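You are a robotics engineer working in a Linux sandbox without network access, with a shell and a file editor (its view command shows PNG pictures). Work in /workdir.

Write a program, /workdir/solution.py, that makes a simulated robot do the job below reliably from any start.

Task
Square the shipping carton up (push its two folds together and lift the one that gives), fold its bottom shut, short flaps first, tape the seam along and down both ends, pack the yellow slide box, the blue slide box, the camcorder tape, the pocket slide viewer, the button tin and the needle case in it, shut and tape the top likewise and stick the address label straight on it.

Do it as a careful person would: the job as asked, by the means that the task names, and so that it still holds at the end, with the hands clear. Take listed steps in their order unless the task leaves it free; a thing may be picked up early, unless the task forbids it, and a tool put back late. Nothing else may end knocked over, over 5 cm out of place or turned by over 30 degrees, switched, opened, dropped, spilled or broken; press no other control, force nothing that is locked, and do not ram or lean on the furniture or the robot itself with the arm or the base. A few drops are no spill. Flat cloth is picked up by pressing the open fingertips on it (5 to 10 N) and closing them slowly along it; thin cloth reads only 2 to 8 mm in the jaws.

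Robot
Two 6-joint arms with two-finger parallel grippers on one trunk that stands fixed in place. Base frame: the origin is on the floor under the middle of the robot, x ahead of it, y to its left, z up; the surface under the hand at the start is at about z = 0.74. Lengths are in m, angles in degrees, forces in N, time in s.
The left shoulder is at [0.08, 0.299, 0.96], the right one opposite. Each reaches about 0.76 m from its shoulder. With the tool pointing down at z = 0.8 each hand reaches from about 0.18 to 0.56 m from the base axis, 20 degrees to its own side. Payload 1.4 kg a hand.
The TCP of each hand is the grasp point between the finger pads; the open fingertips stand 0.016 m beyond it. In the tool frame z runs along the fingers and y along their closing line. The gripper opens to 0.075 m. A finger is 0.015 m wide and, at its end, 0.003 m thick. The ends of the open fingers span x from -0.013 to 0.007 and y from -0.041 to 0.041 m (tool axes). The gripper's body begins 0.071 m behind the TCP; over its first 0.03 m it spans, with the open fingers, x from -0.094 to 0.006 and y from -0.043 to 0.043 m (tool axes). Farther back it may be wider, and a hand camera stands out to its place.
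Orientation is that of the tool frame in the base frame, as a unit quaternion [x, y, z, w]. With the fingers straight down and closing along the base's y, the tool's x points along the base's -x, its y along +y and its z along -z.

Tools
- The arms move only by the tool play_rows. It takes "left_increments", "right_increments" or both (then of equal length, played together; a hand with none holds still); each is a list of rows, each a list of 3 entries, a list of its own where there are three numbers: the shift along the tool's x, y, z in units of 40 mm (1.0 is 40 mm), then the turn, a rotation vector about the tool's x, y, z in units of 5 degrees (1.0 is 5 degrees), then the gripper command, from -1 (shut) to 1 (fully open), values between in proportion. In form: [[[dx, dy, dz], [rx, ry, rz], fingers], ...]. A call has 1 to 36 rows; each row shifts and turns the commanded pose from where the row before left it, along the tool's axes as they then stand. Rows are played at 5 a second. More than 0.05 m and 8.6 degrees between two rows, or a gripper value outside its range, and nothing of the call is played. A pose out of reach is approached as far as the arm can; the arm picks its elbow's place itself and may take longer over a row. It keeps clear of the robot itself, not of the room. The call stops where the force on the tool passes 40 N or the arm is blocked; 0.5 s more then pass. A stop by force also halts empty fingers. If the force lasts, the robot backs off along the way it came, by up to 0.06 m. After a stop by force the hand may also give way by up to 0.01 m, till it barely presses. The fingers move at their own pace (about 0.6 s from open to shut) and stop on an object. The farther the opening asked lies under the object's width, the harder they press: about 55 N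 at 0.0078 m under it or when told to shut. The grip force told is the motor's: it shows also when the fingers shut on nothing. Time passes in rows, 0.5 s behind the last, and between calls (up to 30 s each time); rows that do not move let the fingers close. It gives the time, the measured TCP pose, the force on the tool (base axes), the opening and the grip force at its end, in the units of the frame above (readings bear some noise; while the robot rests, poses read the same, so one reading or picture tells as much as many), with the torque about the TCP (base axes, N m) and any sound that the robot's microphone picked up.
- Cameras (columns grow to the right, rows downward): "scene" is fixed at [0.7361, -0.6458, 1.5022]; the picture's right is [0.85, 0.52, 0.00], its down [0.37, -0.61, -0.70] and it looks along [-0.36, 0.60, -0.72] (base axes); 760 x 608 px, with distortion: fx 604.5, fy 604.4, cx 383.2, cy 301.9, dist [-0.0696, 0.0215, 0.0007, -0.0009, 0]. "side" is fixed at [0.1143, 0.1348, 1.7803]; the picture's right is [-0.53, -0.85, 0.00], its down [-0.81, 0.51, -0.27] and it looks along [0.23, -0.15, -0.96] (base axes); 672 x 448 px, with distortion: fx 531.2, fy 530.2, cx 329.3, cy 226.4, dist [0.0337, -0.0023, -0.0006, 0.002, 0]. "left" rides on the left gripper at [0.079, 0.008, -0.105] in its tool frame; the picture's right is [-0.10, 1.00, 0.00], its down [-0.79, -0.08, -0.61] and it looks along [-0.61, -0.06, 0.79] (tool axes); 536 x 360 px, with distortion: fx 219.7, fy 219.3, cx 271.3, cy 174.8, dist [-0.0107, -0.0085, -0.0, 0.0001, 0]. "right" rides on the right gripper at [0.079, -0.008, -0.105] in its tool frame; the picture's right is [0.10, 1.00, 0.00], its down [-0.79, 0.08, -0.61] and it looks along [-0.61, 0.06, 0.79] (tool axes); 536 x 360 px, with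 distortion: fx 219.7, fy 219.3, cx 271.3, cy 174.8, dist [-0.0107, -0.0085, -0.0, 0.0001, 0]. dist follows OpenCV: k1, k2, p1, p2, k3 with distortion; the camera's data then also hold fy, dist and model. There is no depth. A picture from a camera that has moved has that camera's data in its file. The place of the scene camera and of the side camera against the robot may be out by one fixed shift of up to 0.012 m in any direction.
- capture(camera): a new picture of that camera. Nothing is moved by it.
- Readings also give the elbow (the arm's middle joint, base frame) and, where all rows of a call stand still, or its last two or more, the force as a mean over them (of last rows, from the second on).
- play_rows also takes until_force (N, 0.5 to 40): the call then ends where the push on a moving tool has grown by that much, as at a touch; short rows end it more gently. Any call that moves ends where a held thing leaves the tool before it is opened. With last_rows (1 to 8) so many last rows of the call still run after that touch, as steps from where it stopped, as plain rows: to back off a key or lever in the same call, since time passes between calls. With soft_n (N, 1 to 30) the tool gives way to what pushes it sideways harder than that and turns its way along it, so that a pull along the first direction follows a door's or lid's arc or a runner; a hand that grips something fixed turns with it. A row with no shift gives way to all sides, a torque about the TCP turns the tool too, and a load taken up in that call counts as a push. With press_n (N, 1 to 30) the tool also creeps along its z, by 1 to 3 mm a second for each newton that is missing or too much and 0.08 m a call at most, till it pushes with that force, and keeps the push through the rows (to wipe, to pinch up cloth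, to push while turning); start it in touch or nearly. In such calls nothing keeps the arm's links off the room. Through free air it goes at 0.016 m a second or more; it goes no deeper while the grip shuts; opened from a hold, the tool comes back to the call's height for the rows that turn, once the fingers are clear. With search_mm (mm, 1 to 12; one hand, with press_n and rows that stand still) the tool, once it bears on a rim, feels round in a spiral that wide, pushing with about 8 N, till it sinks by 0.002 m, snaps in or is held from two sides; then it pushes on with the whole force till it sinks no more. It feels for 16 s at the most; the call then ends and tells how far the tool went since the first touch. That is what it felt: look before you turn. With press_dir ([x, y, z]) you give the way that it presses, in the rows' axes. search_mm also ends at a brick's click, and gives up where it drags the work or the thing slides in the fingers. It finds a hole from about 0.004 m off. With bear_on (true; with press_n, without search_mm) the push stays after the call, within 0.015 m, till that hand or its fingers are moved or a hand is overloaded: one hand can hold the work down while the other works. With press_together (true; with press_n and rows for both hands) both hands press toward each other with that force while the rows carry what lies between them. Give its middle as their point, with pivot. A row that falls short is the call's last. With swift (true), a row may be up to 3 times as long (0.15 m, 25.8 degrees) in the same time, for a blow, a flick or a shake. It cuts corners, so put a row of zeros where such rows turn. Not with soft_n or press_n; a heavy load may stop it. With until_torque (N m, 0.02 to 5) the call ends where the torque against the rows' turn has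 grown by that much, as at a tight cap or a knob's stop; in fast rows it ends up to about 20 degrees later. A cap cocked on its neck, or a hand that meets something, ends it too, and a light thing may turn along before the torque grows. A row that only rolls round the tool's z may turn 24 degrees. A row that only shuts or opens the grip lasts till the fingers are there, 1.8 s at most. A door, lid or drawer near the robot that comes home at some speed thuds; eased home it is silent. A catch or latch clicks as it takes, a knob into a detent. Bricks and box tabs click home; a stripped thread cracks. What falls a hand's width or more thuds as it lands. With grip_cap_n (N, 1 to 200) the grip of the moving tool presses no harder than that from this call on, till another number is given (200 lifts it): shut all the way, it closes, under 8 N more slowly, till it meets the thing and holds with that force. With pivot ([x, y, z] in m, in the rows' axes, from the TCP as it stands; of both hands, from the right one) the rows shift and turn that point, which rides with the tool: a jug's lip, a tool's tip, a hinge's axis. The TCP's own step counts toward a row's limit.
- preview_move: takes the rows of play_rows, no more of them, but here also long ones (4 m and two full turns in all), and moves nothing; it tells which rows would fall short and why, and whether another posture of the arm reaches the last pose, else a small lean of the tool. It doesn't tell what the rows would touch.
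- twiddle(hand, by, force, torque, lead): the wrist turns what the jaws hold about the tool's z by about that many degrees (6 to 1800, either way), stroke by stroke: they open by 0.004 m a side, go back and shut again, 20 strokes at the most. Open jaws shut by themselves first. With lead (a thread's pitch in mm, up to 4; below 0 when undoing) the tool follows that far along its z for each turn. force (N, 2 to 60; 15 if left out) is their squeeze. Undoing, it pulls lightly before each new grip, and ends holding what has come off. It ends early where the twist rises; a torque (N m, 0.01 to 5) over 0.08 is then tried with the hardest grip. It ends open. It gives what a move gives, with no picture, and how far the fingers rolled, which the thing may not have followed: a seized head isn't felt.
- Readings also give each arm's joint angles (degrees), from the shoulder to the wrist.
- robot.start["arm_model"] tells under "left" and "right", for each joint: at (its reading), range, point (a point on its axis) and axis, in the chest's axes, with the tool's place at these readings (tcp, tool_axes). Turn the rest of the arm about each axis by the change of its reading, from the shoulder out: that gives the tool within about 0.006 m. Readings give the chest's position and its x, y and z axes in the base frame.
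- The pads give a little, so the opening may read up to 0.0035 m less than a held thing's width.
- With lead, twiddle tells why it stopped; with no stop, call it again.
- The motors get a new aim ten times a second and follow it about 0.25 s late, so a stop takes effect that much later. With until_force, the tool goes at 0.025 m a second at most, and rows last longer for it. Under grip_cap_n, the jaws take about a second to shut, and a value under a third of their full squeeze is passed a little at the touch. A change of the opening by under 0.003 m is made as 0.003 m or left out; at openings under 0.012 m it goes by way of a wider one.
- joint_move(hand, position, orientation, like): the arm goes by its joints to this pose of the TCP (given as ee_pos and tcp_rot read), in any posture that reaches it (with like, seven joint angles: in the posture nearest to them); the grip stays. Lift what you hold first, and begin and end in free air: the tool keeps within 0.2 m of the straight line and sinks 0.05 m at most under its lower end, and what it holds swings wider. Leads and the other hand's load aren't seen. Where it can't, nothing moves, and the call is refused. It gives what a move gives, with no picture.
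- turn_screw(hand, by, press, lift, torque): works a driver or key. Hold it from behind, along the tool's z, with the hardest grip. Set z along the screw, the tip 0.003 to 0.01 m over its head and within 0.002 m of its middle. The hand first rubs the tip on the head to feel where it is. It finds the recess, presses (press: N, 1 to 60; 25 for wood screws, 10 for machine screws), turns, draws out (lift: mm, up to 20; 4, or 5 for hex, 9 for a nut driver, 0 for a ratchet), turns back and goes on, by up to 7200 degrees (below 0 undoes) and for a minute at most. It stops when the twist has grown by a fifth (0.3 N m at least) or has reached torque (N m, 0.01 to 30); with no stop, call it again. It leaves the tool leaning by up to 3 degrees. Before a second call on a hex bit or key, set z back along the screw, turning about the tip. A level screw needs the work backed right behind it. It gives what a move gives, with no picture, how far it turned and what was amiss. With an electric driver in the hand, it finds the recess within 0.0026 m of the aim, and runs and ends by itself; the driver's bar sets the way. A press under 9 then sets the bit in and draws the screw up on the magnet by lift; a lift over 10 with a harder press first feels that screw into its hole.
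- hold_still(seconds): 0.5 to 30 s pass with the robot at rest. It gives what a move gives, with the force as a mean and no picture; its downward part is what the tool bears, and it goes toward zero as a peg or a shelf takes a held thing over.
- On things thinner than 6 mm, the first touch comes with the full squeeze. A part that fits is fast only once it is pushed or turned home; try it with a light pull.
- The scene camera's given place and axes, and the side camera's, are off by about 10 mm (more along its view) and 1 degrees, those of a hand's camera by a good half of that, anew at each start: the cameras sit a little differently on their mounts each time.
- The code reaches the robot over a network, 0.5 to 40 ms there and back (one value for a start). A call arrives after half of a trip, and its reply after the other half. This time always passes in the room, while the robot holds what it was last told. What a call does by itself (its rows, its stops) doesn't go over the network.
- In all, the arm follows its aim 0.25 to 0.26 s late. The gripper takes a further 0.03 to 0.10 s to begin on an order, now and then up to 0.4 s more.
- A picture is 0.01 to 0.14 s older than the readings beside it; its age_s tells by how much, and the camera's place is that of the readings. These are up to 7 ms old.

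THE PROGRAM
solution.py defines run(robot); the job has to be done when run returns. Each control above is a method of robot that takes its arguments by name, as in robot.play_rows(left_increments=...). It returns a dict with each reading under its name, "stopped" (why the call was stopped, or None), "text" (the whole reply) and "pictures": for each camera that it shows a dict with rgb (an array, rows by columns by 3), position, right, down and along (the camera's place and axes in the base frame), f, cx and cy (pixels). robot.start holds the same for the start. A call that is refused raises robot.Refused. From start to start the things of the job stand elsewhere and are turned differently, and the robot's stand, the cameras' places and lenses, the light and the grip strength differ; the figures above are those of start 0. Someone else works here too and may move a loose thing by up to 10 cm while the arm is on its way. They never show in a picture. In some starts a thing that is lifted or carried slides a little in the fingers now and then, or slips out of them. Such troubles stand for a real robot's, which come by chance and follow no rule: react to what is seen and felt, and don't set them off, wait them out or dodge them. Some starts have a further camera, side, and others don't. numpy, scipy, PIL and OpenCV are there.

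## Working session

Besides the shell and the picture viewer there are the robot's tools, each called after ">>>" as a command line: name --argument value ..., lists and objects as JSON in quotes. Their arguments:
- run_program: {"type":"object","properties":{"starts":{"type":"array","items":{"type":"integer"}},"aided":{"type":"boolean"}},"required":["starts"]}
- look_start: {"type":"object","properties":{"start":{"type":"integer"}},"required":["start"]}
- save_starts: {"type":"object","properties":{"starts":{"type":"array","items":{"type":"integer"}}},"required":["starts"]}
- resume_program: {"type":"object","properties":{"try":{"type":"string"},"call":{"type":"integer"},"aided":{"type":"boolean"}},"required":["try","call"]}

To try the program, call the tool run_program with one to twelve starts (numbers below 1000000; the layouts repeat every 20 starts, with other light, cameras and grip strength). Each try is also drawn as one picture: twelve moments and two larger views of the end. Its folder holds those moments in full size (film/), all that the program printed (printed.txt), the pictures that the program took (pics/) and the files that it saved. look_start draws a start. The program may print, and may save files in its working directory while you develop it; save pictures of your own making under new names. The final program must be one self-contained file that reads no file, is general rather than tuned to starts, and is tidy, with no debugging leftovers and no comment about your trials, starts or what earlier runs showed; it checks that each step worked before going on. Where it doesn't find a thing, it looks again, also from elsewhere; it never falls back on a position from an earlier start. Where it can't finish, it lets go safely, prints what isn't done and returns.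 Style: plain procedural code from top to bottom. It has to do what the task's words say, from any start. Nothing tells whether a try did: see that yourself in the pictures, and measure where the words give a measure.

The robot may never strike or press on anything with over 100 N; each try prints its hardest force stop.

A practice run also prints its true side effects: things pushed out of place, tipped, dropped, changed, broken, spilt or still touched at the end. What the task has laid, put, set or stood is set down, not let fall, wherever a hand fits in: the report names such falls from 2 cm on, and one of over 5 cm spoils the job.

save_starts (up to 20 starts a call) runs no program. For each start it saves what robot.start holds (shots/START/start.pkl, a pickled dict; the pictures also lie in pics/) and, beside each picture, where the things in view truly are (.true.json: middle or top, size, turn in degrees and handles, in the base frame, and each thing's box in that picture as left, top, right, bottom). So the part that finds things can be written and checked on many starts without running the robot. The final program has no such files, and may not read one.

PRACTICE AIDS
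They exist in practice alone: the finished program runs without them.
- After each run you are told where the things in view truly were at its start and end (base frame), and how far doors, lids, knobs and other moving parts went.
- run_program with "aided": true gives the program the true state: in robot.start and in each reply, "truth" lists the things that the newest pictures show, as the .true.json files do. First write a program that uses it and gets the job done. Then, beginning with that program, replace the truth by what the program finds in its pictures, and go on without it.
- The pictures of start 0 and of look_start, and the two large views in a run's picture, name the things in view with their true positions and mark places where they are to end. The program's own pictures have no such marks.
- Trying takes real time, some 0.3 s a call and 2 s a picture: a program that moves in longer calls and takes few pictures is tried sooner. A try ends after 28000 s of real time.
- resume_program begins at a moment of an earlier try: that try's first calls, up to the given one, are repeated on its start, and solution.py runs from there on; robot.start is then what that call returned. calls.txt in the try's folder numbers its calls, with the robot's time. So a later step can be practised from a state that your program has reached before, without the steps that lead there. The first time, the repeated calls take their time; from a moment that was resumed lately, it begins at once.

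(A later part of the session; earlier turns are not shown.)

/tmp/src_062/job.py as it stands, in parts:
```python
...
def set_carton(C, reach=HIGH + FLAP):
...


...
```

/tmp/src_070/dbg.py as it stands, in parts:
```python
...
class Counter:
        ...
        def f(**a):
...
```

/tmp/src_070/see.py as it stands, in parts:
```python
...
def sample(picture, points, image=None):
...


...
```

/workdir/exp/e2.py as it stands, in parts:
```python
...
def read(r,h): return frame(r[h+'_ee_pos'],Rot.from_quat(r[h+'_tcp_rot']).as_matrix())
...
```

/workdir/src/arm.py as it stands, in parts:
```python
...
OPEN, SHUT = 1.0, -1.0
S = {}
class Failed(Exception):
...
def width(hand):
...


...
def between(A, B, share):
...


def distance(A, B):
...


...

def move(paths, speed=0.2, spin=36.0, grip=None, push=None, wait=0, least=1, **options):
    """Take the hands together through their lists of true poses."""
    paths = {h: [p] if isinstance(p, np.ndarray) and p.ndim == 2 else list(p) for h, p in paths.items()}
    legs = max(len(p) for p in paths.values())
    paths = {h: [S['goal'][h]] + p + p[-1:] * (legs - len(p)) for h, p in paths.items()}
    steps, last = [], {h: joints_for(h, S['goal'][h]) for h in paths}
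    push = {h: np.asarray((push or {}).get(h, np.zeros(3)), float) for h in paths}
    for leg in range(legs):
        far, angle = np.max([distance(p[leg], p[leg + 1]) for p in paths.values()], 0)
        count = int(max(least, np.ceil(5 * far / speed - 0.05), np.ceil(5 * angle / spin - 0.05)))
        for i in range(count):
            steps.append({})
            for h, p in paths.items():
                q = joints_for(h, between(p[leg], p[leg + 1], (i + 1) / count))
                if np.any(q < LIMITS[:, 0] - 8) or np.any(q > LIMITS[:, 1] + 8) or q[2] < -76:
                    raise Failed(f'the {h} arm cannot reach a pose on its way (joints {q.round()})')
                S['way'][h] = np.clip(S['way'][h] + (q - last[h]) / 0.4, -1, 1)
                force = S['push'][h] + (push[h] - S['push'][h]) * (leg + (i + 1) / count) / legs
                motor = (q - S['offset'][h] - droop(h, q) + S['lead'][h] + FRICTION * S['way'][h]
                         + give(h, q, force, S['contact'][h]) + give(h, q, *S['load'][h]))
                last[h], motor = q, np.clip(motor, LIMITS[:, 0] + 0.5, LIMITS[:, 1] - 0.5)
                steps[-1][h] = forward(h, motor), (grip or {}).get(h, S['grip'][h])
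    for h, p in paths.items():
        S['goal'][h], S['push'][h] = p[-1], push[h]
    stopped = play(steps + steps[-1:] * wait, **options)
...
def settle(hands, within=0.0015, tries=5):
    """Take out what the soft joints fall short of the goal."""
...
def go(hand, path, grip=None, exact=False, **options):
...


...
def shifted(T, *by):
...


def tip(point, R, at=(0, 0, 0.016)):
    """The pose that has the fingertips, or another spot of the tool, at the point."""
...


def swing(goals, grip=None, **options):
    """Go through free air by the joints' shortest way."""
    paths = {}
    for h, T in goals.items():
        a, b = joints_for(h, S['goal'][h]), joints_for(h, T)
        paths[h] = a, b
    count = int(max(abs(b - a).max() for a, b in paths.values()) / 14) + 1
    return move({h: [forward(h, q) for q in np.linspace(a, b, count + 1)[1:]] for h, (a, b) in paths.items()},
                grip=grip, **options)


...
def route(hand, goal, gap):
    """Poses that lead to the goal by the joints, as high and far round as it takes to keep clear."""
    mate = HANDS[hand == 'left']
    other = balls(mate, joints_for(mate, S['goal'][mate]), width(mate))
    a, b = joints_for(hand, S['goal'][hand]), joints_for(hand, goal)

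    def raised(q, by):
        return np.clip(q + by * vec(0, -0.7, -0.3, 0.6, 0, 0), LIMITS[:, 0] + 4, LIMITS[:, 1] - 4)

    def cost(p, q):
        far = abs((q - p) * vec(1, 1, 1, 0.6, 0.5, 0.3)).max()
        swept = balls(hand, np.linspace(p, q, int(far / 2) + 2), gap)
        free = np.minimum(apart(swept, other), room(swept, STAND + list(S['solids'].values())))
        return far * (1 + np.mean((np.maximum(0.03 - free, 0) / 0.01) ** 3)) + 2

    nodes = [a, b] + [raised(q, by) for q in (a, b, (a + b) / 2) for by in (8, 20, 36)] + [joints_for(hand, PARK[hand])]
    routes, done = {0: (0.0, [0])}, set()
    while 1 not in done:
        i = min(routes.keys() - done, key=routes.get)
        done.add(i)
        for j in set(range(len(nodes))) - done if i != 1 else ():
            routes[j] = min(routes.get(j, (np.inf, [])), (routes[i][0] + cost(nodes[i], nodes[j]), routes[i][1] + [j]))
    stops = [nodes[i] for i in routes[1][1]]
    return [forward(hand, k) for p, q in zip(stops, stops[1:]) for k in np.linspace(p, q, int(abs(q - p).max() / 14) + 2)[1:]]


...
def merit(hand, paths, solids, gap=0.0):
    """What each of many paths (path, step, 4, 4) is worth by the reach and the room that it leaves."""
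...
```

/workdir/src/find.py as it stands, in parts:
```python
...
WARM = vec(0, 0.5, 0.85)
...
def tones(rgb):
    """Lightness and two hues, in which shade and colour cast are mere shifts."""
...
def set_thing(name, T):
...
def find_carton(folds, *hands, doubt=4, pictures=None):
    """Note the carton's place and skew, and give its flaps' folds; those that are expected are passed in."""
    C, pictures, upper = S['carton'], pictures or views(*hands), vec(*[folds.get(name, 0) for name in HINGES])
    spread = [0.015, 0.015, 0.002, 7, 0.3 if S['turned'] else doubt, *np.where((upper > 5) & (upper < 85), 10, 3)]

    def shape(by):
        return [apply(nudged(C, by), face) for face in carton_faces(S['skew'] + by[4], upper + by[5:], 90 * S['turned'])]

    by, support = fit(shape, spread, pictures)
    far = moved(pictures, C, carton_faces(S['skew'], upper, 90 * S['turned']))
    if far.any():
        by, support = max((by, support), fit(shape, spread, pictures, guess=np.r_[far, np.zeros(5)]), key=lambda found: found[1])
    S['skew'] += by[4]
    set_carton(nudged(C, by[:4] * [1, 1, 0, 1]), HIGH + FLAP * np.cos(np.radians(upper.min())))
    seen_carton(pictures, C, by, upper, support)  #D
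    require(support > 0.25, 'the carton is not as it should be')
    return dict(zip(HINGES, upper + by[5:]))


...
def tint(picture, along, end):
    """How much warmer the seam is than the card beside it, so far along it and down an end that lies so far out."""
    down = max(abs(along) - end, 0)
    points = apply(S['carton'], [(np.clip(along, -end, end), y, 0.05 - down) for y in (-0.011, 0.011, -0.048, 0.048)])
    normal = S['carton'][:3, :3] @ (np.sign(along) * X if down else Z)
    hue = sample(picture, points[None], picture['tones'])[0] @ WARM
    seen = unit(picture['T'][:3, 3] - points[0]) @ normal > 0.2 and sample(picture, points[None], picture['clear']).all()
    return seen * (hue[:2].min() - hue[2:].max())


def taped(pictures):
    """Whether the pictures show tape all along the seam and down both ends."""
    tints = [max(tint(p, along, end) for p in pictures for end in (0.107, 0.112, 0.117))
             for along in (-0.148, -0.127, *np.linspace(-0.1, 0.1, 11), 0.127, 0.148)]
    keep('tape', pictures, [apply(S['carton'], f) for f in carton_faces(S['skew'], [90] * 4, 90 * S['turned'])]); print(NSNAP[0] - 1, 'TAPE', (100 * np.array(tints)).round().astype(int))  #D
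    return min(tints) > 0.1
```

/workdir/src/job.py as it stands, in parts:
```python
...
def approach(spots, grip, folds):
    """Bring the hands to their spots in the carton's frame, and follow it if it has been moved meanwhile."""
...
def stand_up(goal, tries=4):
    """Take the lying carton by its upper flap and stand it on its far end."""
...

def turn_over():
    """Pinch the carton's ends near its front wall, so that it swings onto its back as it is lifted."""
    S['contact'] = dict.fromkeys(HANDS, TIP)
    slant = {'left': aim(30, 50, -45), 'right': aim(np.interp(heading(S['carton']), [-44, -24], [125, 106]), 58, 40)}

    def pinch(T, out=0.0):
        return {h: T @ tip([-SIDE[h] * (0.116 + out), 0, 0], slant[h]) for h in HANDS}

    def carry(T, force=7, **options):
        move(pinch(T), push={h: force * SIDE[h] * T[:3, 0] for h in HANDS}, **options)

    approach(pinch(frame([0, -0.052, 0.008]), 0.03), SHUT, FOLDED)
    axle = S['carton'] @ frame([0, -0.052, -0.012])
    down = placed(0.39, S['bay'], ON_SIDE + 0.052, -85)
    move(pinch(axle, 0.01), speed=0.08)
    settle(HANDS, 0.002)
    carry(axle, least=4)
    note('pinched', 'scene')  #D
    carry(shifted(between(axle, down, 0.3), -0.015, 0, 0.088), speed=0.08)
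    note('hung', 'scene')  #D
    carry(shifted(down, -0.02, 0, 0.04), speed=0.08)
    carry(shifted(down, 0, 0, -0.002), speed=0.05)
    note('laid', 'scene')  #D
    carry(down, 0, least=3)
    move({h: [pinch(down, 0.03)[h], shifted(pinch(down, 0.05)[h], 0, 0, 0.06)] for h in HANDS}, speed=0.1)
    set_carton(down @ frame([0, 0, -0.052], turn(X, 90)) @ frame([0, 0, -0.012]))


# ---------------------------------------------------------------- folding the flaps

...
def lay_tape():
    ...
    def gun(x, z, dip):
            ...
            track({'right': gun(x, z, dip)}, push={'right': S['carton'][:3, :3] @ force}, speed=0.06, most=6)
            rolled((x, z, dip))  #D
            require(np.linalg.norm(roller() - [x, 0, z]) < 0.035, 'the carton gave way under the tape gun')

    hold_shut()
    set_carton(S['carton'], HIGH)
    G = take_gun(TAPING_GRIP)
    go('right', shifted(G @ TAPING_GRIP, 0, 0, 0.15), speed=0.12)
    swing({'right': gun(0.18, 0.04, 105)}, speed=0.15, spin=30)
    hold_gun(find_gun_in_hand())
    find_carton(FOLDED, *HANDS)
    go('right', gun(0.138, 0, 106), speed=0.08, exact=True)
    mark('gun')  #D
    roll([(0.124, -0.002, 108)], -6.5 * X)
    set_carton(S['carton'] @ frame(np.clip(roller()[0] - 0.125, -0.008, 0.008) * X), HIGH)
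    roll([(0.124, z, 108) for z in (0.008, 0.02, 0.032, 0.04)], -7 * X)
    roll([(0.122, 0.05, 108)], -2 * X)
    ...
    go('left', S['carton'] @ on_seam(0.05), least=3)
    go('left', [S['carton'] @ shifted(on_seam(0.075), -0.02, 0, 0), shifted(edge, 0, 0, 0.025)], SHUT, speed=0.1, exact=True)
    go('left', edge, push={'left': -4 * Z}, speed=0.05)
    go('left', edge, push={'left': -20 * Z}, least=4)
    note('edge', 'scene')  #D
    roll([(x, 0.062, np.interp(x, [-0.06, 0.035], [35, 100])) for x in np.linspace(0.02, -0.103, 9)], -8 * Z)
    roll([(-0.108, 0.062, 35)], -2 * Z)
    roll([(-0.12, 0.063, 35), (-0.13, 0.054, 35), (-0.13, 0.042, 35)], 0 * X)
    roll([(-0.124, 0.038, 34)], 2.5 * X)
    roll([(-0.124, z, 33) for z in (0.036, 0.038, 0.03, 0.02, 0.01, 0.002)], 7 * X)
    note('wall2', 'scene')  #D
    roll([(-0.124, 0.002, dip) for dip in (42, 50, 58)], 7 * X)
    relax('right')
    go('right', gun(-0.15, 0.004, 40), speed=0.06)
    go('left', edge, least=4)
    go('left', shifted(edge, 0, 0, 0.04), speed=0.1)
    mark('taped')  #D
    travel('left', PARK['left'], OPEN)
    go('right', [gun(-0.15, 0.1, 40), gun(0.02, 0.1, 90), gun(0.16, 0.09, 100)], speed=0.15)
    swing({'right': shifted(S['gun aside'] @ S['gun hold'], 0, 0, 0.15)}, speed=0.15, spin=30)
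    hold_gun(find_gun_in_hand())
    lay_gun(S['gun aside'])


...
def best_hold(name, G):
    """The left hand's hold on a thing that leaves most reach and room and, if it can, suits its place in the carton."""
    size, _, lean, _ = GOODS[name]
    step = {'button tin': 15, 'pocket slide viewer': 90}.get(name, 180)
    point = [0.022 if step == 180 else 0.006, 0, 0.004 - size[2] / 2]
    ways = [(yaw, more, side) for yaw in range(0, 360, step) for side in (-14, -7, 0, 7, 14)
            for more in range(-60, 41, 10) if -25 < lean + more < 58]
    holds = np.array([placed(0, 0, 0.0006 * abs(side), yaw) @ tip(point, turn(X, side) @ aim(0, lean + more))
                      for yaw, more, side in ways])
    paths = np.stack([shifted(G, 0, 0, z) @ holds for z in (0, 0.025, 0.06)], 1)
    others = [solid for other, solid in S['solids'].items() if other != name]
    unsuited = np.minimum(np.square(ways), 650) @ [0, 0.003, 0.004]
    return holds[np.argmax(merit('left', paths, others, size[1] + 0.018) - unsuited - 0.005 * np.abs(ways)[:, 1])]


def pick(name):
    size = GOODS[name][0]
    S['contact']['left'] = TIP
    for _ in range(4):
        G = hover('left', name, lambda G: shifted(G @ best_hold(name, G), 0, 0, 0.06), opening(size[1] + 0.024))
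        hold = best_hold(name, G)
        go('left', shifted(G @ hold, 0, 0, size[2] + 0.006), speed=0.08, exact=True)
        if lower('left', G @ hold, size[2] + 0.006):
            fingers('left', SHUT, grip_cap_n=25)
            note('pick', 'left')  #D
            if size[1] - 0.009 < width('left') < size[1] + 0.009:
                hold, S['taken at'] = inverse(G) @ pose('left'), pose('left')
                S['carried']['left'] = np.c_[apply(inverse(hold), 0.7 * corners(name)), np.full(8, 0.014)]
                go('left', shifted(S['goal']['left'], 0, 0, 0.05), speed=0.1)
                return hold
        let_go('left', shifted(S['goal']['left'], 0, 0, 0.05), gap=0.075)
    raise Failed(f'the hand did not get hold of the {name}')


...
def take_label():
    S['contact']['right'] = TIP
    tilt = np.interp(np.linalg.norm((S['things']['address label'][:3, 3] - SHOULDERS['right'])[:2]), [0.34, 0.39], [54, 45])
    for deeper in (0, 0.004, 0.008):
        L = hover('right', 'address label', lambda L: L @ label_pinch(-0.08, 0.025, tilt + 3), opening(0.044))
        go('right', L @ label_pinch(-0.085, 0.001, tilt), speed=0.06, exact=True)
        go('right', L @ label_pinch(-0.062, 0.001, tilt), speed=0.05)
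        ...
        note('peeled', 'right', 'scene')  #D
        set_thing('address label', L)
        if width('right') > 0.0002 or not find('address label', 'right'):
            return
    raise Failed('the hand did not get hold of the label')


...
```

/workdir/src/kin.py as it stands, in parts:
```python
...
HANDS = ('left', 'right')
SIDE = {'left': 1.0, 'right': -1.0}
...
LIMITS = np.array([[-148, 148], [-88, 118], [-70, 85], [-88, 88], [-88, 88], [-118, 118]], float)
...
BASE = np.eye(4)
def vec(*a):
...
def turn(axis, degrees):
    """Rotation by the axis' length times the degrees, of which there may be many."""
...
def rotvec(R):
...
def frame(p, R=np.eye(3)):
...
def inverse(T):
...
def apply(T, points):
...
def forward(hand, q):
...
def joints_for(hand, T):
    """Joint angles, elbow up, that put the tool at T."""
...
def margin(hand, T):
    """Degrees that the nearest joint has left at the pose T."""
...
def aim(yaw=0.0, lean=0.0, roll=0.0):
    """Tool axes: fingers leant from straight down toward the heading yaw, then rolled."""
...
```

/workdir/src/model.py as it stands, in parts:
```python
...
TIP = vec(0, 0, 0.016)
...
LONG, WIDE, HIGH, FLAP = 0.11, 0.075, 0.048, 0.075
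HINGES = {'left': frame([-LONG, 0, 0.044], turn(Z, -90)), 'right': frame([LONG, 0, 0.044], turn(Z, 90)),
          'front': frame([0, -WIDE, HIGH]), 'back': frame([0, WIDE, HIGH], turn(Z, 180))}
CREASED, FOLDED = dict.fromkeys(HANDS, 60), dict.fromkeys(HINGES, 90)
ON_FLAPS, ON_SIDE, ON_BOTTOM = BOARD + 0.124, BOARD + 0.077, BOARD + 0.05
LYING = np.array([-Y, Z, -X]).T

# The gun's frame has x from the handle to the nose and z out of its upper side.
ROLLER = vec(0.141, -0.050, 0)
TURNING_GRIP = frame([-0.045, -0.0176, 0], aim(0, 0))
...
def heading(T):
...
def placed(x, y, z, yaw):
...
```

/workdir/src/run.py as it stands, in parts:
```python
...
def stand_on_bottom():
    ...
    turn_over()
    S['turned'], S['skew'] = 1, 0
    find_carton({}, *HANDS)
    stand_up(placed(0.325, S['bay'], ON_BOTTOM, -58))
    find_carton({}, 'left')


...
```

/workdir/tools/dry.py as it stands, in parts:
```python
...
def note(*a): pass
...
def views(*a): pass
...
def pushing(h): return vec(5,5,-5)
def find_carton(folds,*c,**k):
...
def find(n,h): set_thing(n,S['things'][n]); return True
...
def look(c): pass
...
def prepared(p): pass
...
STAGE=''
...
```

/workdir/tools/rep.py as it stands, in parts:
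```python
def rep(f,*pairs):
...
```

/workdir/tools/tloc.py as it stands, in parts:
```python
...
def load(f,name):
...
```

```bash
cd /workdir && grep -n "= approach\|= find_carton\|return find_carton\|return seen" src/*.py; cat tools/rep.py; cat tools/dry.py; cat tools/mk.py; cat tools/final.py
```

```text
src/find.py:315:    return seen * (hue[:2].min() - hue[2:].max())
src/job.py:62:        seen = find_carton(folds, *spots)
src/job.py:64:            return seen
def rep(f,*pairs):
    p=f if '/' in f else f'/workdir/src/{f}.py'; s=open(p).read()
    for a,b in zip(pairs[::2],pairs[1::2]):
        assert s.count(a)==1,(s.count(a),a); s=s.replace(a,b)
    open(p,'w').write(s)
# dry.py layout [-v]: ideal robot, reports reach and clearance by line of job.py
exec(open('/workdir/tools/lib.py').read())
import traceback,time
LOG={}; HELD=[0]
class Fake:
    Refused=Exception
    def __init__(s): s.T={h:PARK[h].copy() for h in HANDS}; s.w={h:0.075 for h in HANDS}; s.t=0; s.n=0; s.start=s.reply()
    def reply(s):
        r={'stopped':None,'text':'heard: rip snap','t':s.t,'pictures':{}}
        for h in HANDS:
            q=joints_for(h,s.T[h])-FRICTION*S.get('way',{h:0})[h]; k=-SIDE[h]
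            if 'push' in S: q=q-give(h,q,S['push'][h],S['contact'][h])-give(h,q,*S['load'][h])
            T=forward(h,q)
            r.update({h+'_ee_pos':T[:3,3],h+'_tcp_rot':Rot.from_matrix(T[:3,:3]).as_quat(),h+'_width':s.w[h],h+'_joint angles':[k*q[0],q[1],0,q[2]+90,q[3],90-k*q[4],k*q[5]]})
        return r
    def hold_still(s,seconds): s.t+=seconds; return s.reply()
    def play_rows(s,**a):
        fr=[f for f in traceback.extract_stack() if f.filename in('job.py','find.py')]; key=STAGE+' '+fr[-1].name+' '+'/'.join(str(f.lineno) for f in fr[-2:]) if fr else STAGE; s.n+=1
        hs=[h for h in HANDS if h+'_increments' in a]
        for i in range(len(a[hs[0]+'_increments'])):
            for h in hs:
                d,r,g=a[h+'_increments'][i]; s.T[h]=s.T[h]@frame(np.array(d)*0.04,turn(r,5)); s.w[h]=max((g+1)*0.0375,HELD[0] if h=='left' else 0.022 if 'right' in S['carried'] else 0.0004)
            s.t+=0.2; r=s.reply(); q={h:joints_of(r,h) for h in HANDS}; B={h:balls(h,q[h],s.w[h]) for h in HANDS}
            oth=[v for k,v in S['solids'].items() if k!='carton']
            v=[min(margin(h,s.T[h]) for h in hs),apart(*B.values())*1000,min(room(B[h],STAND[:2]) for h in hs)*1000,min(room(B[h],oth) for h in hs)*1000,min(room(B[h],[S['solids']['carton']]) for h in hs)*1000 if 'carton' in S['solids'] and any(f.name in('travel','swing') for f in traceback.extract_stack()) else 999]
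            if '-w' in sys.argv and v[1]<6:
                D=np.linalg.norm(B['left'][0][:,None]-B['right'][0],axis=2)-B['left'][1][:,None]-B['right'][1]; say(key,np.unravel_index(D.argmin(),D.shape))
            LOG[key]=np.minimum(LOG.get(key,v),v)
        s.t+=0.5; return s.reply()
def note(*a): pass
mark=rolled=check=note
def require(*a): pass
TR=truth_of(int(sys.argv[1]))
FL=placed(*TR['shipping carton']['centre'][:2],0,0)
def find_flat(f): S['skew']+=6; return f
def shift_frame(b): pass
def views(*a): pass
def taped(p): return True
def pushing(h): return vec(5,5,-5)
def find_carton(folds,*c,**k):
    set_carton(S['carton'],HIGH+FLAP*np.cos(np.radians(min(folds.get(n,0) for n in HINGES))))
    if folds: S['skew']=0
    return {n:folds.get(n,0) for n in HINGES}
def find(n,h): set_thing(n,S['things'][n]); return True
def find_gun_in_hand(): return S['gun hold']
_pick,_release=pick,release
def pick(n):
    HELD[0]=GOODS[n][0][1]; G=S['things'][n]; H=best_hold(n,G); h=_pick(n)
    if '-p' in sys.argv: say('  ',STAGE,n,G[:2,3].round(2),'lean %.0f side %.0f'%(np.degrees(np.arcsin(-H[2,0]))-GOODS[n][2],np.degrees(np.arcsin(H[2,1]))))
    return h
def release(*a): HELD[0]=0; _release(*a)
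def survey(): pass
def look(c): pass
def locate(*a,**k): pass
def prepared(p): pass
def calibrate(p): pass
def find_all(p):
    S['middle']=FL[1,3]; S['solids']['wall']=frame([0.3,FL[1,3]+0.65,1]),(1,0.1,1); [look_round(h) for h in HANDS]
    for n in GOODS:
        t=TR.get(n,{'centre':[0.23,FL[1,3]+0.185,0.766],'yaw':-90}); set_thing(n,placed(*t['centre'],t['yaw']))
    set_thing('tape gun',FL@placed(0.041,-0.357,0.778,5)); set_thing('address label',FL@frame([0.107,-0.5,0.824])); M=placed(0,0,0,float(os.environ.get('YAW',3)))
    for n,T in S['things'].items(): set_thing(n,M@T)
    return M@FL
def fit(*a,**k): return np.zeros(4),1
def saw(*a): pass
say=print
def print(*a): pass
STAGE=''
begin(Fake()); S['mount']['right']=frame([0.079,-0.008,-0.105])
for f in (get_ready,open_carton,stand_on_flaps,fold_shut,tape_seam,stand_on_bottom,pack,fold_shut,tape_seam,put_label_on,tidy_up):
    STAGE=n=f.__name__+str(S.get('turned',''))
    try: f()
    except Failed as e: say('FAILED',n,e,[f.lineno for f in traceback.extract_tb(e.__traceback__) if f.filename=='job.py']); break
say(sys.argv[1],'t %.0f calls %d'%(S['robot'].t,S['robot'].n),'[margin arms stand things carton]')
for k,v in LOG.items():
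    if '-v' in sys.argv or np.any(v<[5,15,8,0,0]): say('  ',k,v.round().astype(int))
# LAST=stage mk.py [run:ck[=stage] ...]
import sys,pickle,base64,zlib,os,glob
parts=['kin','arm','see','model','find','job','run','dbg','aid']
s=''.join(open(f'src/{p}.py').read() for p in parts)
s+=f"LAST={os.environ.get('LAST')!r}\n"; states=[]
for a in sys.argv[1:]:
    r,ck=a.split(':'); ck,_,stage=ck.partition('='); d=(glob.glob(f'runs/{r}')+glob.glob(f'runs/{r}*'))[0]
    st,n=pickle.load(open(f'{d}/ck_{ck}.pkl','rb')); st['reply']={k:v for k,v in st['reply'].items() if k!='pictures'}
    states.append((st,n,stage or ck)); print('resume',d,n)
s+=f"STATE={base64.b64encode(zlib.compress(pickle.dumps(states))) if states else None!r}\n"
open('solution.py','w').write(s); compile(s,'solution.py','exec')
# clean build
import re
s=''.join(open(f'src/{p}.py').read() for p in ['kin','arm','see','model','find','job','run'])
s=''.join(l for l in s.splitlines(True) if not l.rstrip().endswith('#D'))
s=re.sub(r'\bsay\(','print(',s)
open('solution.py','w').write(s); compile(s,'solution.py','exec')
import ast,builtins
t=ast.parse(s); d={n.id for n in ast.walk(t) if isinstance(n,ast.Name) and isinstance(n.ctx,ast.Store)}|{n.name for n in ast.walk(t) if isinstance(n,(ast.FunctionDef,ast.ClassDef,ast.ExceptHandler))}|{n.arg for n in ast.walk(t) if isinstance(n,ast.arg)}|{(a.asname or a.name) for n in ast.walk(t) if isinstance(n,(ast.Import,ast.ImportFrom)) for a in n.names}
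u={n.id for n in ast.walk(t) if isinstance(n,ast.Name) and isinstance(n.ctx,ast.Load)}
print('undefined',u-d-set(dir(builtins)),'unused',d-u-{'_','run',None},len(s.splitlines()),'lines, longest',max(map(len,s.splitlines())))
```

```bash
cd /workdir && cat > /tmp/e.py <<'E'
exec(open('tools/rep.py').read())
rep('arm','''def move(paths, speed''','''def within_reach(hand, T):
    """Joint angles for the pose; where the joints do not go so far, the tool leans about its point of contact."""
    def miss(q):
        by = inverse(T) @ forward(hand, q)
        return np.r_[1000 * (apply(by, S['contact'][hand]) - S['contact'][hand]), rotvec(by[:3, :3])]

    if margin(hand, T) > -0.1:
        return joints_for(hand, T)
    best = least_squares(miss, np.clip(joints_for(hand, T), *LIMITS.T), bounds=LIMITS.T, ftol=1e-3)
    if abs(best.fun).max() > 2: print('    LEANT', hand, best.fun.round(), joints_for(hand, T).round())  #D
    require(abs(best.fun).max() < 25, f'the {hand} arm cannot reach a pose on its way')
    return best.x


def move(paths, speed''',
'''                q = joints_for(h, between(p[leg], p[leg + 1], (i + 1) / count))
                if np.any(q < LIMITS[:, 0] - 8) or np.any(q > LIMITS[:, 1] + 8) or q[2] < -76:
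                    raise Failed(f'the {h} arm cannot reach a pose on its way (joints {q.round()})')
''','''                q = within_reach(h, between(p[leg], p[leg + 1], (i + 1) / count))
''',
"{h: joints_for(h, S['goal'][h]) for h in paths}","{h: within_reach(h, S['goal'][h]) for h in paths}",
"""def swing(goals, grip=None, **options):
    \"\"\"Go through free air by the joints' shortest way.\"\"\"
    paths = {}
    for h, T in goals.items():
        a, b = joints_for(h, S['goal'][h]), joints_for(h, T)
        paths[h] = a, b
    count = int(max(abs(b - a).max() for a, b in paths.values()) / 14) + 1
    return move({h: [forward(h, q) for q in np.linspace(a, b, count + 1)[1:]] for h, (a, b) in paths.items()},
                grip=grip, **options)
""","""def by_joints(hand, a, b):
    return [forward(hand, q) for q in np.linspace(a, b, int(abs(b - a).max() / 14) + 2)[1:]]


def swing(hand, goal, speed=0.15, spin=30):
    \"\"\"Go through free air by the joints' shortest way.\"\"\"
    go(hand, by_joints(hand, within_reach(hand, S['goal'][hand]), within_reach(hand, goal)), speed=speed, spin=spin)
""",
"a, b = joints_for(hand, S['goal'][hand]), joints_for(hand, goal)","a, b = within_reach(hand, S['goal'][hand]), within_reach(hand, goal)",
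"return [forward(hand, k) for p, q in zip(stops, stops[1:]) for k in np.linspace(p, q, int(abs(q - p).max() / 14) + 2)[1:]]",
"return [T for p, q in zip(stops, stops[1:]) for T in by_joints(hand, p, q)]")
rep('job',"swing({'right': gun(0.18, 0.04, 105)}, speed=0.15, spin=30)","swing('right', gun(0.18, 0.04, 105))",
"swing({'right': shifted(S['gun aside'] @ S['gun hold'], 0, 0, 0.15)}, speed=0.15, spin=30)","swing('right', shifted(S['gun aside'] @ S['gun hold'], 0, 0, 0.15))",
"""        seen = find_carton(folds, *spots)
        if distance(before, S['carton'])[0] < 0.02:
            return seen
""","""        find_carton(folds, *spots)
        if distance(before, S['carton'])[0] < 0.02:
            return
""",
"""    unsuited = np.minimum(np.square(ways), 650) @ [0, 0.003, 0.004]
    return holds[np.argmax(merit('left', paths, others, size[1] + 0.018) - unsuited - 0.005 * np.abs(ways)[:, 1])]
""","""    unsuited = np.minimum(np.square(ways), 650) @ [0, 0.003, 0.004] + 0.005 * np.abs(ways)[:, 1]
    roll = abs(joints_for('left', G @ holds) - joints_for('left', S['goal']['left']))[:, 5]
    return holds[np.argmax(merit('left', paths, others, size[1] + 0.018) - unsuited - 0.002 * roll)]
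""",
"""        hold = best_hold(name, G)
        go('left', shifted""","""        hold = best_hold(name, G)
        swing('left', shifted(G @ hold, 0, 0, 0.06))
        go('left', shifted""",
"""        set_thing('address label', L)
        if width('right') > 0.0002 or not find('address label', 'right'):
            return
""","""        set_thing('address label', L)
        if feeder_is_bare():
            return
""")
rep('find',"""    \"\"\"Note the carton's place and skew, and give its flaps' folds; those that are expected are passed in.\"\"\"
""","""    \"\"\"Note the place and skew of the carton, whose flaps are folded about so far, and tell how well that fits.\"\"\"
""","    return dict(zip(HINGES, upper + by[5:]))\n","    return support\n",
"How much warmer the seam","How much redder the seam",
"hue = sample(picture, points[None], picture['tones'])[0] @ WARM","hue = sample(picture, points[None], picture['tones'])[0, :, 1]",
"    return min(tints) > 0.1\n","""    return min(tints) > 0.05


def feeder_is_bare():
    \"\"\"Whether the place where the label lay is no lighter than the feeder's top beside it.\"\"\"
    picture, points = prepared(look('right')), apply(S['things']['address label'], np.outer([-0.015, -0.044, -0.052], Y))
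    light = sample(picture, points[None], picture['tones'])[0, :, 0]
    print('    FEEDER', light)  #D
    return light[0] - light[1:].min() < 0.5
""")
E
python3 /tmp/e.py && grep -n "swing(" src/*.py
cat > /tmp/a.py <<'E'
exec(open('/workdir/tools/lib.py').read())
def seen_carton(*a): pass
def require(*a): pass
say=print
def print(*a): pass
for r in sorted(glob.glob('runs/074_start*')):
    if not os.path.exists(r+'/ck_taped.pkl'): continue
    st=pickle.load(open(r+'/ck_taped.pkl','rb'))[0]; S.update(st); BASE[:]=st['base']
    n=int(os.path.basename(glob.glob(r+'/snap_*_pinched.pkl')[0])[5:8])
    for k,name in((n-1,'standing'),(n+3,'lying')):
        d=pickle.load(open(glob.glob(r+'/snap_%03d_*'%k)[0],'rb')); pics=d[0]
        for p in pics: p['tones']=cv2.GaussianBlur(tones(p['rgb']),(0,0),0.7)
        C=d[5]['carton']; out=[]
        for turned in(0,1):
            mid=C[:3,3]+(0.036*C[:3,2] if name=='lying' else 0)
            S['turned']=turned; S['skew']=0
            S['carton']=placed(*mid[:2],ON_SIDE,heading(C))@frame([0,0.036,0],turn(X,90)) if turned else placed(*mid[:2],ON_FLAPS,heading(C))
            out.append(find_carton({} if turned else FOLDED,pictures=pics))
            if not turned: out.append(np.median([max(tint(p,a,0.11) for p in pics) for a in np.linspace(-.09,.09,7)]))
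        say(r[-4:],name,np.round(out,2))
E
python3 /tmp/a.py
```

```text
src/arm.py:276:def swing(hand, goal, speed=0.15, spin=30):
src/job.py:459:    swing('right', gun(0.18, 0.04, 105))
src/job.py:498:    swing('right', shifted(S['gun aside'] @ S['gun hold'], 0, 0, 0.15))
src/job.py:572:        swing('left', shifted(G @ hold, 0, 0, 0.06))
1819 standing [0.51 0.27 0.24]
1819 lying [0.3  0.   0.51]
2000 standing [0.5  0.25 0.22]
2000 lying [0.32 0.   0.55]
2101 standing [0.52 0.   0.24]
2101 lying [0.31 0.   0.52]
2205 standing [0.53 0.26 0.21]
2205 lying [0.33 0.   0.56]
2308 standing [0.49 0.   0.15]
2308 lying [0.3  0.   0.55]
2410 standing [0.45 0.23 0.25]
2410 lying [0.28 0.   0.51]
2512 standing [0.54 0.26 0.19]
2512 lying [0.33 0.   0.54]
2614 standing [0.48 0.24 0.2 ]
2614 lying [0.35 0.   0.52]
2817 standing [0.53 0.26 0.2 ]
2817 lying [0.3  0.   0.54]
2918 standing [0.47 0.   0.21]
2918 lying [0.37 0.   0.51]
3002 standing [0.52 0.24 0.24]
3002 lying [0.27 0.   0.55]
```

```bash
cd /workdir && cat > /tmp/e.py <<'E'
exec(open('tools/rep.py').read())
s=open('src/job.py').read()
a=s.index('def turn_over():'); b=s.index('# ---------------------------------------------------------------- folding the flaps')
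s=s[:a]+'''def lift_by_ends(down, force):
    """Pinch the carton's ends near its front wall, so that it swings onto its back, and tell where it was let go."""
    S['contact'] = dict.fromkeys(HANDS, TIP)
    slant = {'left': aim(30, 50, -45), 'right': aim(np.interp(heading(S['carton']), [-44, -24], [125, 106]), 58, 40)}

    def pinch(T, out=0.0):
        return {h: T @ tip([-SIDE[h] * (0.116 + out), 0, 0], slant[h]) for h in HANDS}

    approach(pinch(AXLES[S['turned']] @ frame(0.02 * Z), 0.03), SHUT, {} if S['turned'] else FOLDED)
    axle = S['carton'] @ AXLES[S['turned']]
    move(pinch(axle, 0.01), speed=0.08)
    settle(HANDS, 0.002)
    for T, speed in ((axle, 0.013), (shifted(between(axle, down, 0.3), -0.015, 0, 0.088 - 0.06 * S['turned']), 0.06),
                     (shifted(down, -0.02, 0, 0.04), 0.08), (shifted(down, 0, 0, -0.002), 0.05)):
        move(pinch(T), push={h: force * SIDE[h] * T[:3, 0] for h in HANDS}, speed=speed)
        note('hung', 'scene')  #D
        if (pushing('left') - pushing('right')) @ T[:3, 0] < 5:
            break
    move(pinch(T), least=3)
    move({h: [pinch(T, 0.03)[h], shifted(pinch(T, 0.05)[h], 0, 0, down[2, 3] + 0.06 - T[2, 3])] for h in HANDS}, speed=0.1)
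    return T


def turn_over():
    """Lay the carton on its back; if it slips from the pinch, it may still stand or lie short of its place."""
    down = placed(0.39, S['bay'], ON_SIDE + 0.052, -85)
    for force in (8.5, 10, 10):
        cases = (S['turned'], S['carton']), (1, lift_by_ends(down, force) @ inverse(AXLES[1]))
        pictures, found = views(*HANDS), {}
        for turned, C in cases:
            S.update(turned=turned, carton=C, skew=0)
            with suppress(Failed):
                support = find_carton({} if turned else FOLDED, pictures=pictures)
                found[support] = turned, S['carton']
        require(found, 'the carton cannot be made out')
        S['turned'], C = found[max(found)]
        set_carton(C, HIGH + FLAP * S['turned'])
        far, angle = distance(C @ AXLES[1], down)
        if far < 0.045 and angle < 15:
            return
    raise Failed('the carton keeps slipping from between the hands')


'''+s[b:]
open('src/job.py','w').write(s)
rep('model',"LYING = np.array([-Y, Z, -X]).T\n","""LYING = np.array([-Y, Z, -X]).T
# The line that the carton is swung about, in its frames before and after it has been turned over.
AXLES = frame([0, -0.052, -0.012]), frame([0, 0.052, 0.012], turn(X, -90))
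""")
rep('run',"""    S['turned'], S['skew'] = 1, 0
    find_carton({}, *HANDS)
    stand_up(placed(0.325""","    stand_up(placed(0.325")
rep('/workdir/tools/dry.py',"    return {n:folds.get(n,0) for n in HINGES}","    return 0.5+S['turned']\ndef feeder_is_bare(): return True","def pushing(h): return vec(5,5,-5)","def pushing(h): return vec(5,5,-5) if h=='right' else vec(12,-5,-5)","def print(*a): pass","def print(*a):\n    if 'LEANT' in str(a[0]): say(STAGE,[f.lineno for f in traceback.extract_stack() if f.filename=='job.py'],*a)")
E
python3 /tmp/e.py; for l in 8 0 5; do for y in 3 -3; do YAW=$y python3 tools/dry.py $l 2>&1 | cut -c1-150; done; done
```

```text
8 t 792 calls 518 [margin arms stand things carton]
   get_ready look_round 202 [  5 339 123 101 999]
   open_carton0 look_round 626/202 [  5 340 123  94 999]
   open_carton0 lift_fold 146/109 [ 33 167 115   0 999]
   open_carton0 press_down 110/86 [ 40 164 113  -6 999]
   open_carton0 press_down 110/87 [ 42 164 113  -6 999]
   open_carton0 lift_fold 146/119 [ 38 178 113 -11 999]
   open_carton0 lift_fold 146/128 [ 18 158  97 -17 999]
   stand_on_flaps0 look_round 626/202 [  5 391 123 110  62]
   fold_shut0 take_flap 312/70 [  4  75 129 163  23]
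   fold_shut0 take_flap 316/70 [ 27 101  91   0  20]
   fold_shut0 start_long 328 [  4  77 127 203  21]
   tape_seam0 roll 505/466 [ 36   5  39 131 999]
   tape_seam0 lay_tape 36/509 [ 44  14 122 131 999]
   stand_on_bottom0 look_round 626/202 [  5 254 123 110  92]
   pack1 look_round 674/202 [  5 114 116 110  44]
   fold_shut1 fold_long 388 [  1 139  67 131 999]
   tape_seam1 roll 505/466 [ 20   3  42 271 999]
   tape_seam1 lay_tape 36/509 [ 41  14 117 133 999]
8 t 837 calls 557 [margin arms stand things carton]
   get_ready look_round 202 [  5 339 123 101 999]
   open_carton0 look_round 626/202 [  5 334 112  56 999]
   open_carton0 lift_fold 146/109 [ 38 167 118  -1 999]
   open_carton0 press_down 110/86 [ 44 165 117  -7 999]
   open_carton0 press_down 110/87 [ 47 165 117  -7 999]
   open_carton0 lift_fold 146/119 [ 42 175 116 -11 999]
   open_carton0 lift_fold 146/128 [ 20 170  91 -16 999]
   stand_on_flaps0 look_round 626/202 [  5 374 123 110  69]
   fold_shut0 take_flap 312/70 [  4  75 129 163  23]
   fold_shut0 start_long 328 [  4  77 127 200  20]
   tape_seam0 roll 505/466 [ 36   5  39 133 999]
   tape_seam0 lay_tape 36/509 [ 44  14 122 131 999]
   stand_on_bottom0 look_round 626/202 [  5 254 123 110  92]
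   pack1 look_round 674/202 [  5 101 113 110  44]
   fold_shut1 fold_long 388 [  1 139  57 131 999]
   tape_seam1 roll 505/466 [ 20   3  42 271 999]
   tape_seam1 lay_tape 36/509 [ 41  14 117 133 999]
0 t 859 calls 577 [margin arms stand things carton]
   open_carton0 press_down 110/86 [ 43 163 114  -6 999]
   open_carton0 press_down 110/87 [ 46 163 114  -6 999]
   open_carton0 lift_fold 146/119 [ 46 174 114 -13 999]
   open_carton0 lift_fold 146/128 [ 30 129 105 -14 999]
   fold_shut0 fold_short 308/291 [  5  57 109 146 999]
   fold_shut0 take_flap 312/70 [  4  77 129 163  23]
   fold_shut0 start_long 328 [  4  76 126 204  21]
   tape_seam0 roll 505/466 [ 36   5  39 209 999]
   tape_seam0 lay_tape 36/509 [ 44  14 122 211 999]
   fold_shut1 fold_long 388 [  1 139  67 232 999]
   tape_seam1 roll 505/466 [ 20   3  42 353 999]
   tape_seam1 lay_tape 36/509 [ 41  14 117 240 999]
0 t 857 calls 576 [margin arms stand things carton]
   open_carton0 lift_fold 146/109 [ 41 166 119   0 999]
   open_carton0 press_down 110/86 [ 48 163 118  -7 999]
   open_carton0 press_down 110/87 [ 51 163 118  -7 999]
   open_carton0 lift_fold 146/119 [ 51 175 118 -13 999]
   open_carton0 lift_fold 146/128 [ 33 136  99 -14 999]
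   fold_shut0 take_flap 312/70 [  4  77 129 163  23]
   fold_shut0 start_long 328 [  4  76 126 191  21]
   tape_seam0 roll 505/466 [ 36   5  39 182 999]
   tape_seam0 lay_tape 36/509 [ 44  14 122 197 999]
   fold_shut1 fold_long 388 [  1 139  57 238 999]
   tape_seam1 roll 505/466 [ 20   3  42 335 999]
   tape_seam1 lay_tape 36/509 [ 41  14 117 240 999]
   put_label_on1 take_label 694 [  3 349  74  19 999]
5 t 850 calls 548 [margin arms stand things carton]
   get_ready look_round 202 [  5 339 123 176 999]
   open_carton0 press_down 110/86 [ 34 157 105  -4 999]
   open_carton0 press_down 110/87 [ 38 159 105  -4 999]
   open_carton0 lift_fold 146/119 [ 41 159 106 -10 999]
   open_carton0 lift_fold 146/128 [ 32 114 108 -16 999]
   stand_on_flaps0 stand_up 210 [  1 297  20 133 999]
   fold_shut0 fold_short 308/291 [  4  56 124 150 999]
   fold_shut0 take_flap 312/70 [  4  79 128 163  23]
   fold_shut0 start_long 328 [  4  75 124 199  22]
   tape_seam0 lay_tape 36/474 [ 26 122  84  60  -2]
   tape_seam0 roll 499/466 [ 44  14  42 161 999]
   tape_seam0 roll 500/466 [ 46  13  40 267 999]
   tape_seam0 roll 501/466 [ 42   8  26 275 999]
   tape_seam0 roll 503/466 [ 35  14  24 253 999]
   tape_seam0 roll 505/466 [ 39   5  33 248 999]
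   tape_seam0 lay_tape 36/509 [ 42  14 123 212 999]
   fold_shut1 fold_long 388 [  1 140  69 235 999]
   tape_seam1 roll 505/466 [ 25   4  36 241 999]
   tape_seam1 lay_tape 36/509 [ 39  15 118 237 999]
5 t 847 calls 547 [margin arms stand things carton]
   get_ready look_round 202 [  5 339 123 176 999]
   open_carton0 press_down 110/86 [ 41 158 111  -5 999]
   open_carton0 press_down 110/87 [ 45 160 111  -5 999]
   open_carton0 lift_fold 146/119 [ 47 159 111 -11 999]
   open_carton0 lift_fold 146/128 [ 40 112 105 -15 999]
   stand_on_flaps0 stand_up 210 [  4 280  22 133 999]
   fold_shut0 fold_short 308/291 [  5  57 111 157 999]
   fold_shut0 take_flap 312/70 [  4  77 129 156  23]
   fold_shut0 start_long 328 [  4  76 126 189  21]
   tape_seam0 roll 505/466 [ 36   5  38 251 999]
   tape_seam0 lay_tape 36/509 [ 44  14 122 221 999]
   pack1 hover 585/47 [  4 139  31  33  47]
   fold_shut1 fold_long 388 [  1 139  57 243 999]
   tape_seam1 roll 505/466 [ 21   3  41 245 999]
   tape_seam1 lay_tape 36/509 [ 41  14 117 251 999]
```

```bash
cd /workdir && for r in runs/074_start* runs/071_start*; do echo -n "$r "; grep -E "^[0-9]+ (edge|wall2) " $r/log.txt | awk '{printf "%s ", $6}'; echo; done
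```

```text
runs/074_start1819 -52.0 -49.0 -59.0 -59.0 
runs/074_start2000 -46.0 -43.0 
runs/074_start2101 -49.0 -44.0 -58.0 -58.0 
runs/074_start2205 -50.0 -49.0 -59.0 -59.0 
runs/074_start2308 -50.0 -48.0 -48.0 -45.0 -45.0 -43.0 
runs/074_start2410 -50.0 -45.0 -58.0 -58.0 
runs/074_start2512 -48.0 -43.0 
runs/074_start2614 -48.0 -48.0 -54.0 -54.0 
runs/074_start2716 -47.0 -41.0 -41.0 -27.0 
runs/074_start2817 -48.0 -45.0 
runs/074_start2918 -50.0 -48.0 
runs/074_start3002 -51.0 -47.0 -57.0 -57.0 
runs/071_start1105 -49.0 -44.0 -57.0 -57.0 
runs/071_start1201 -48.0 -43.0 -43.0 -38.0 -38.0 -35.0 
runs/071_start1307 -48.0 -48.0 -56.0 -56.0 
runs/071_start1409 -53.0 -50.0 -50.0 -50.0 -48.0 -48.0 -58.0 -57.0 
runs/071_start1511 -48.0 -48.0 -43.0 -41.0 -40.0 -39.0 -55.0 -55.0 
runs/071_start1615 -51.0 -50.0 -56.0 -56.0 
runs/071_start1716 -47.0 -46.0 
runs/071_start1819 -50.0 -46.0 -46.0 -42.0 
runs/071_start308 -51.0 -51.0 -46.0 -45.0 -42.0 -39.0 
runs/071_start412 -47.0 -45.0 -55.0 -55.0 
runs/071_start513 -48.0 -44.0 -56.0 -56.0 
runs/071_start720 -47.0 -40.0 -40.0 -35.0 -35.0 -29.0 
```

```bash
cd /workdir && cat > /tmp/e.py <<'E'
exec(open('tools/rep.py').read())
rep('job',"""    roll([(-0.124, 0.038, 34)], 2.5 * X)
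""","""    roll([(-0.124, 0.038, 34)], 2.5 * X)
    go('left', edge, push={'left': S['carton'][:3, :3] @ [-3.5, 0, -21]}, least=3)
""")
E
python3 /tmp/e.py; python3 tools/mk.py
```

```text
(no output)
```

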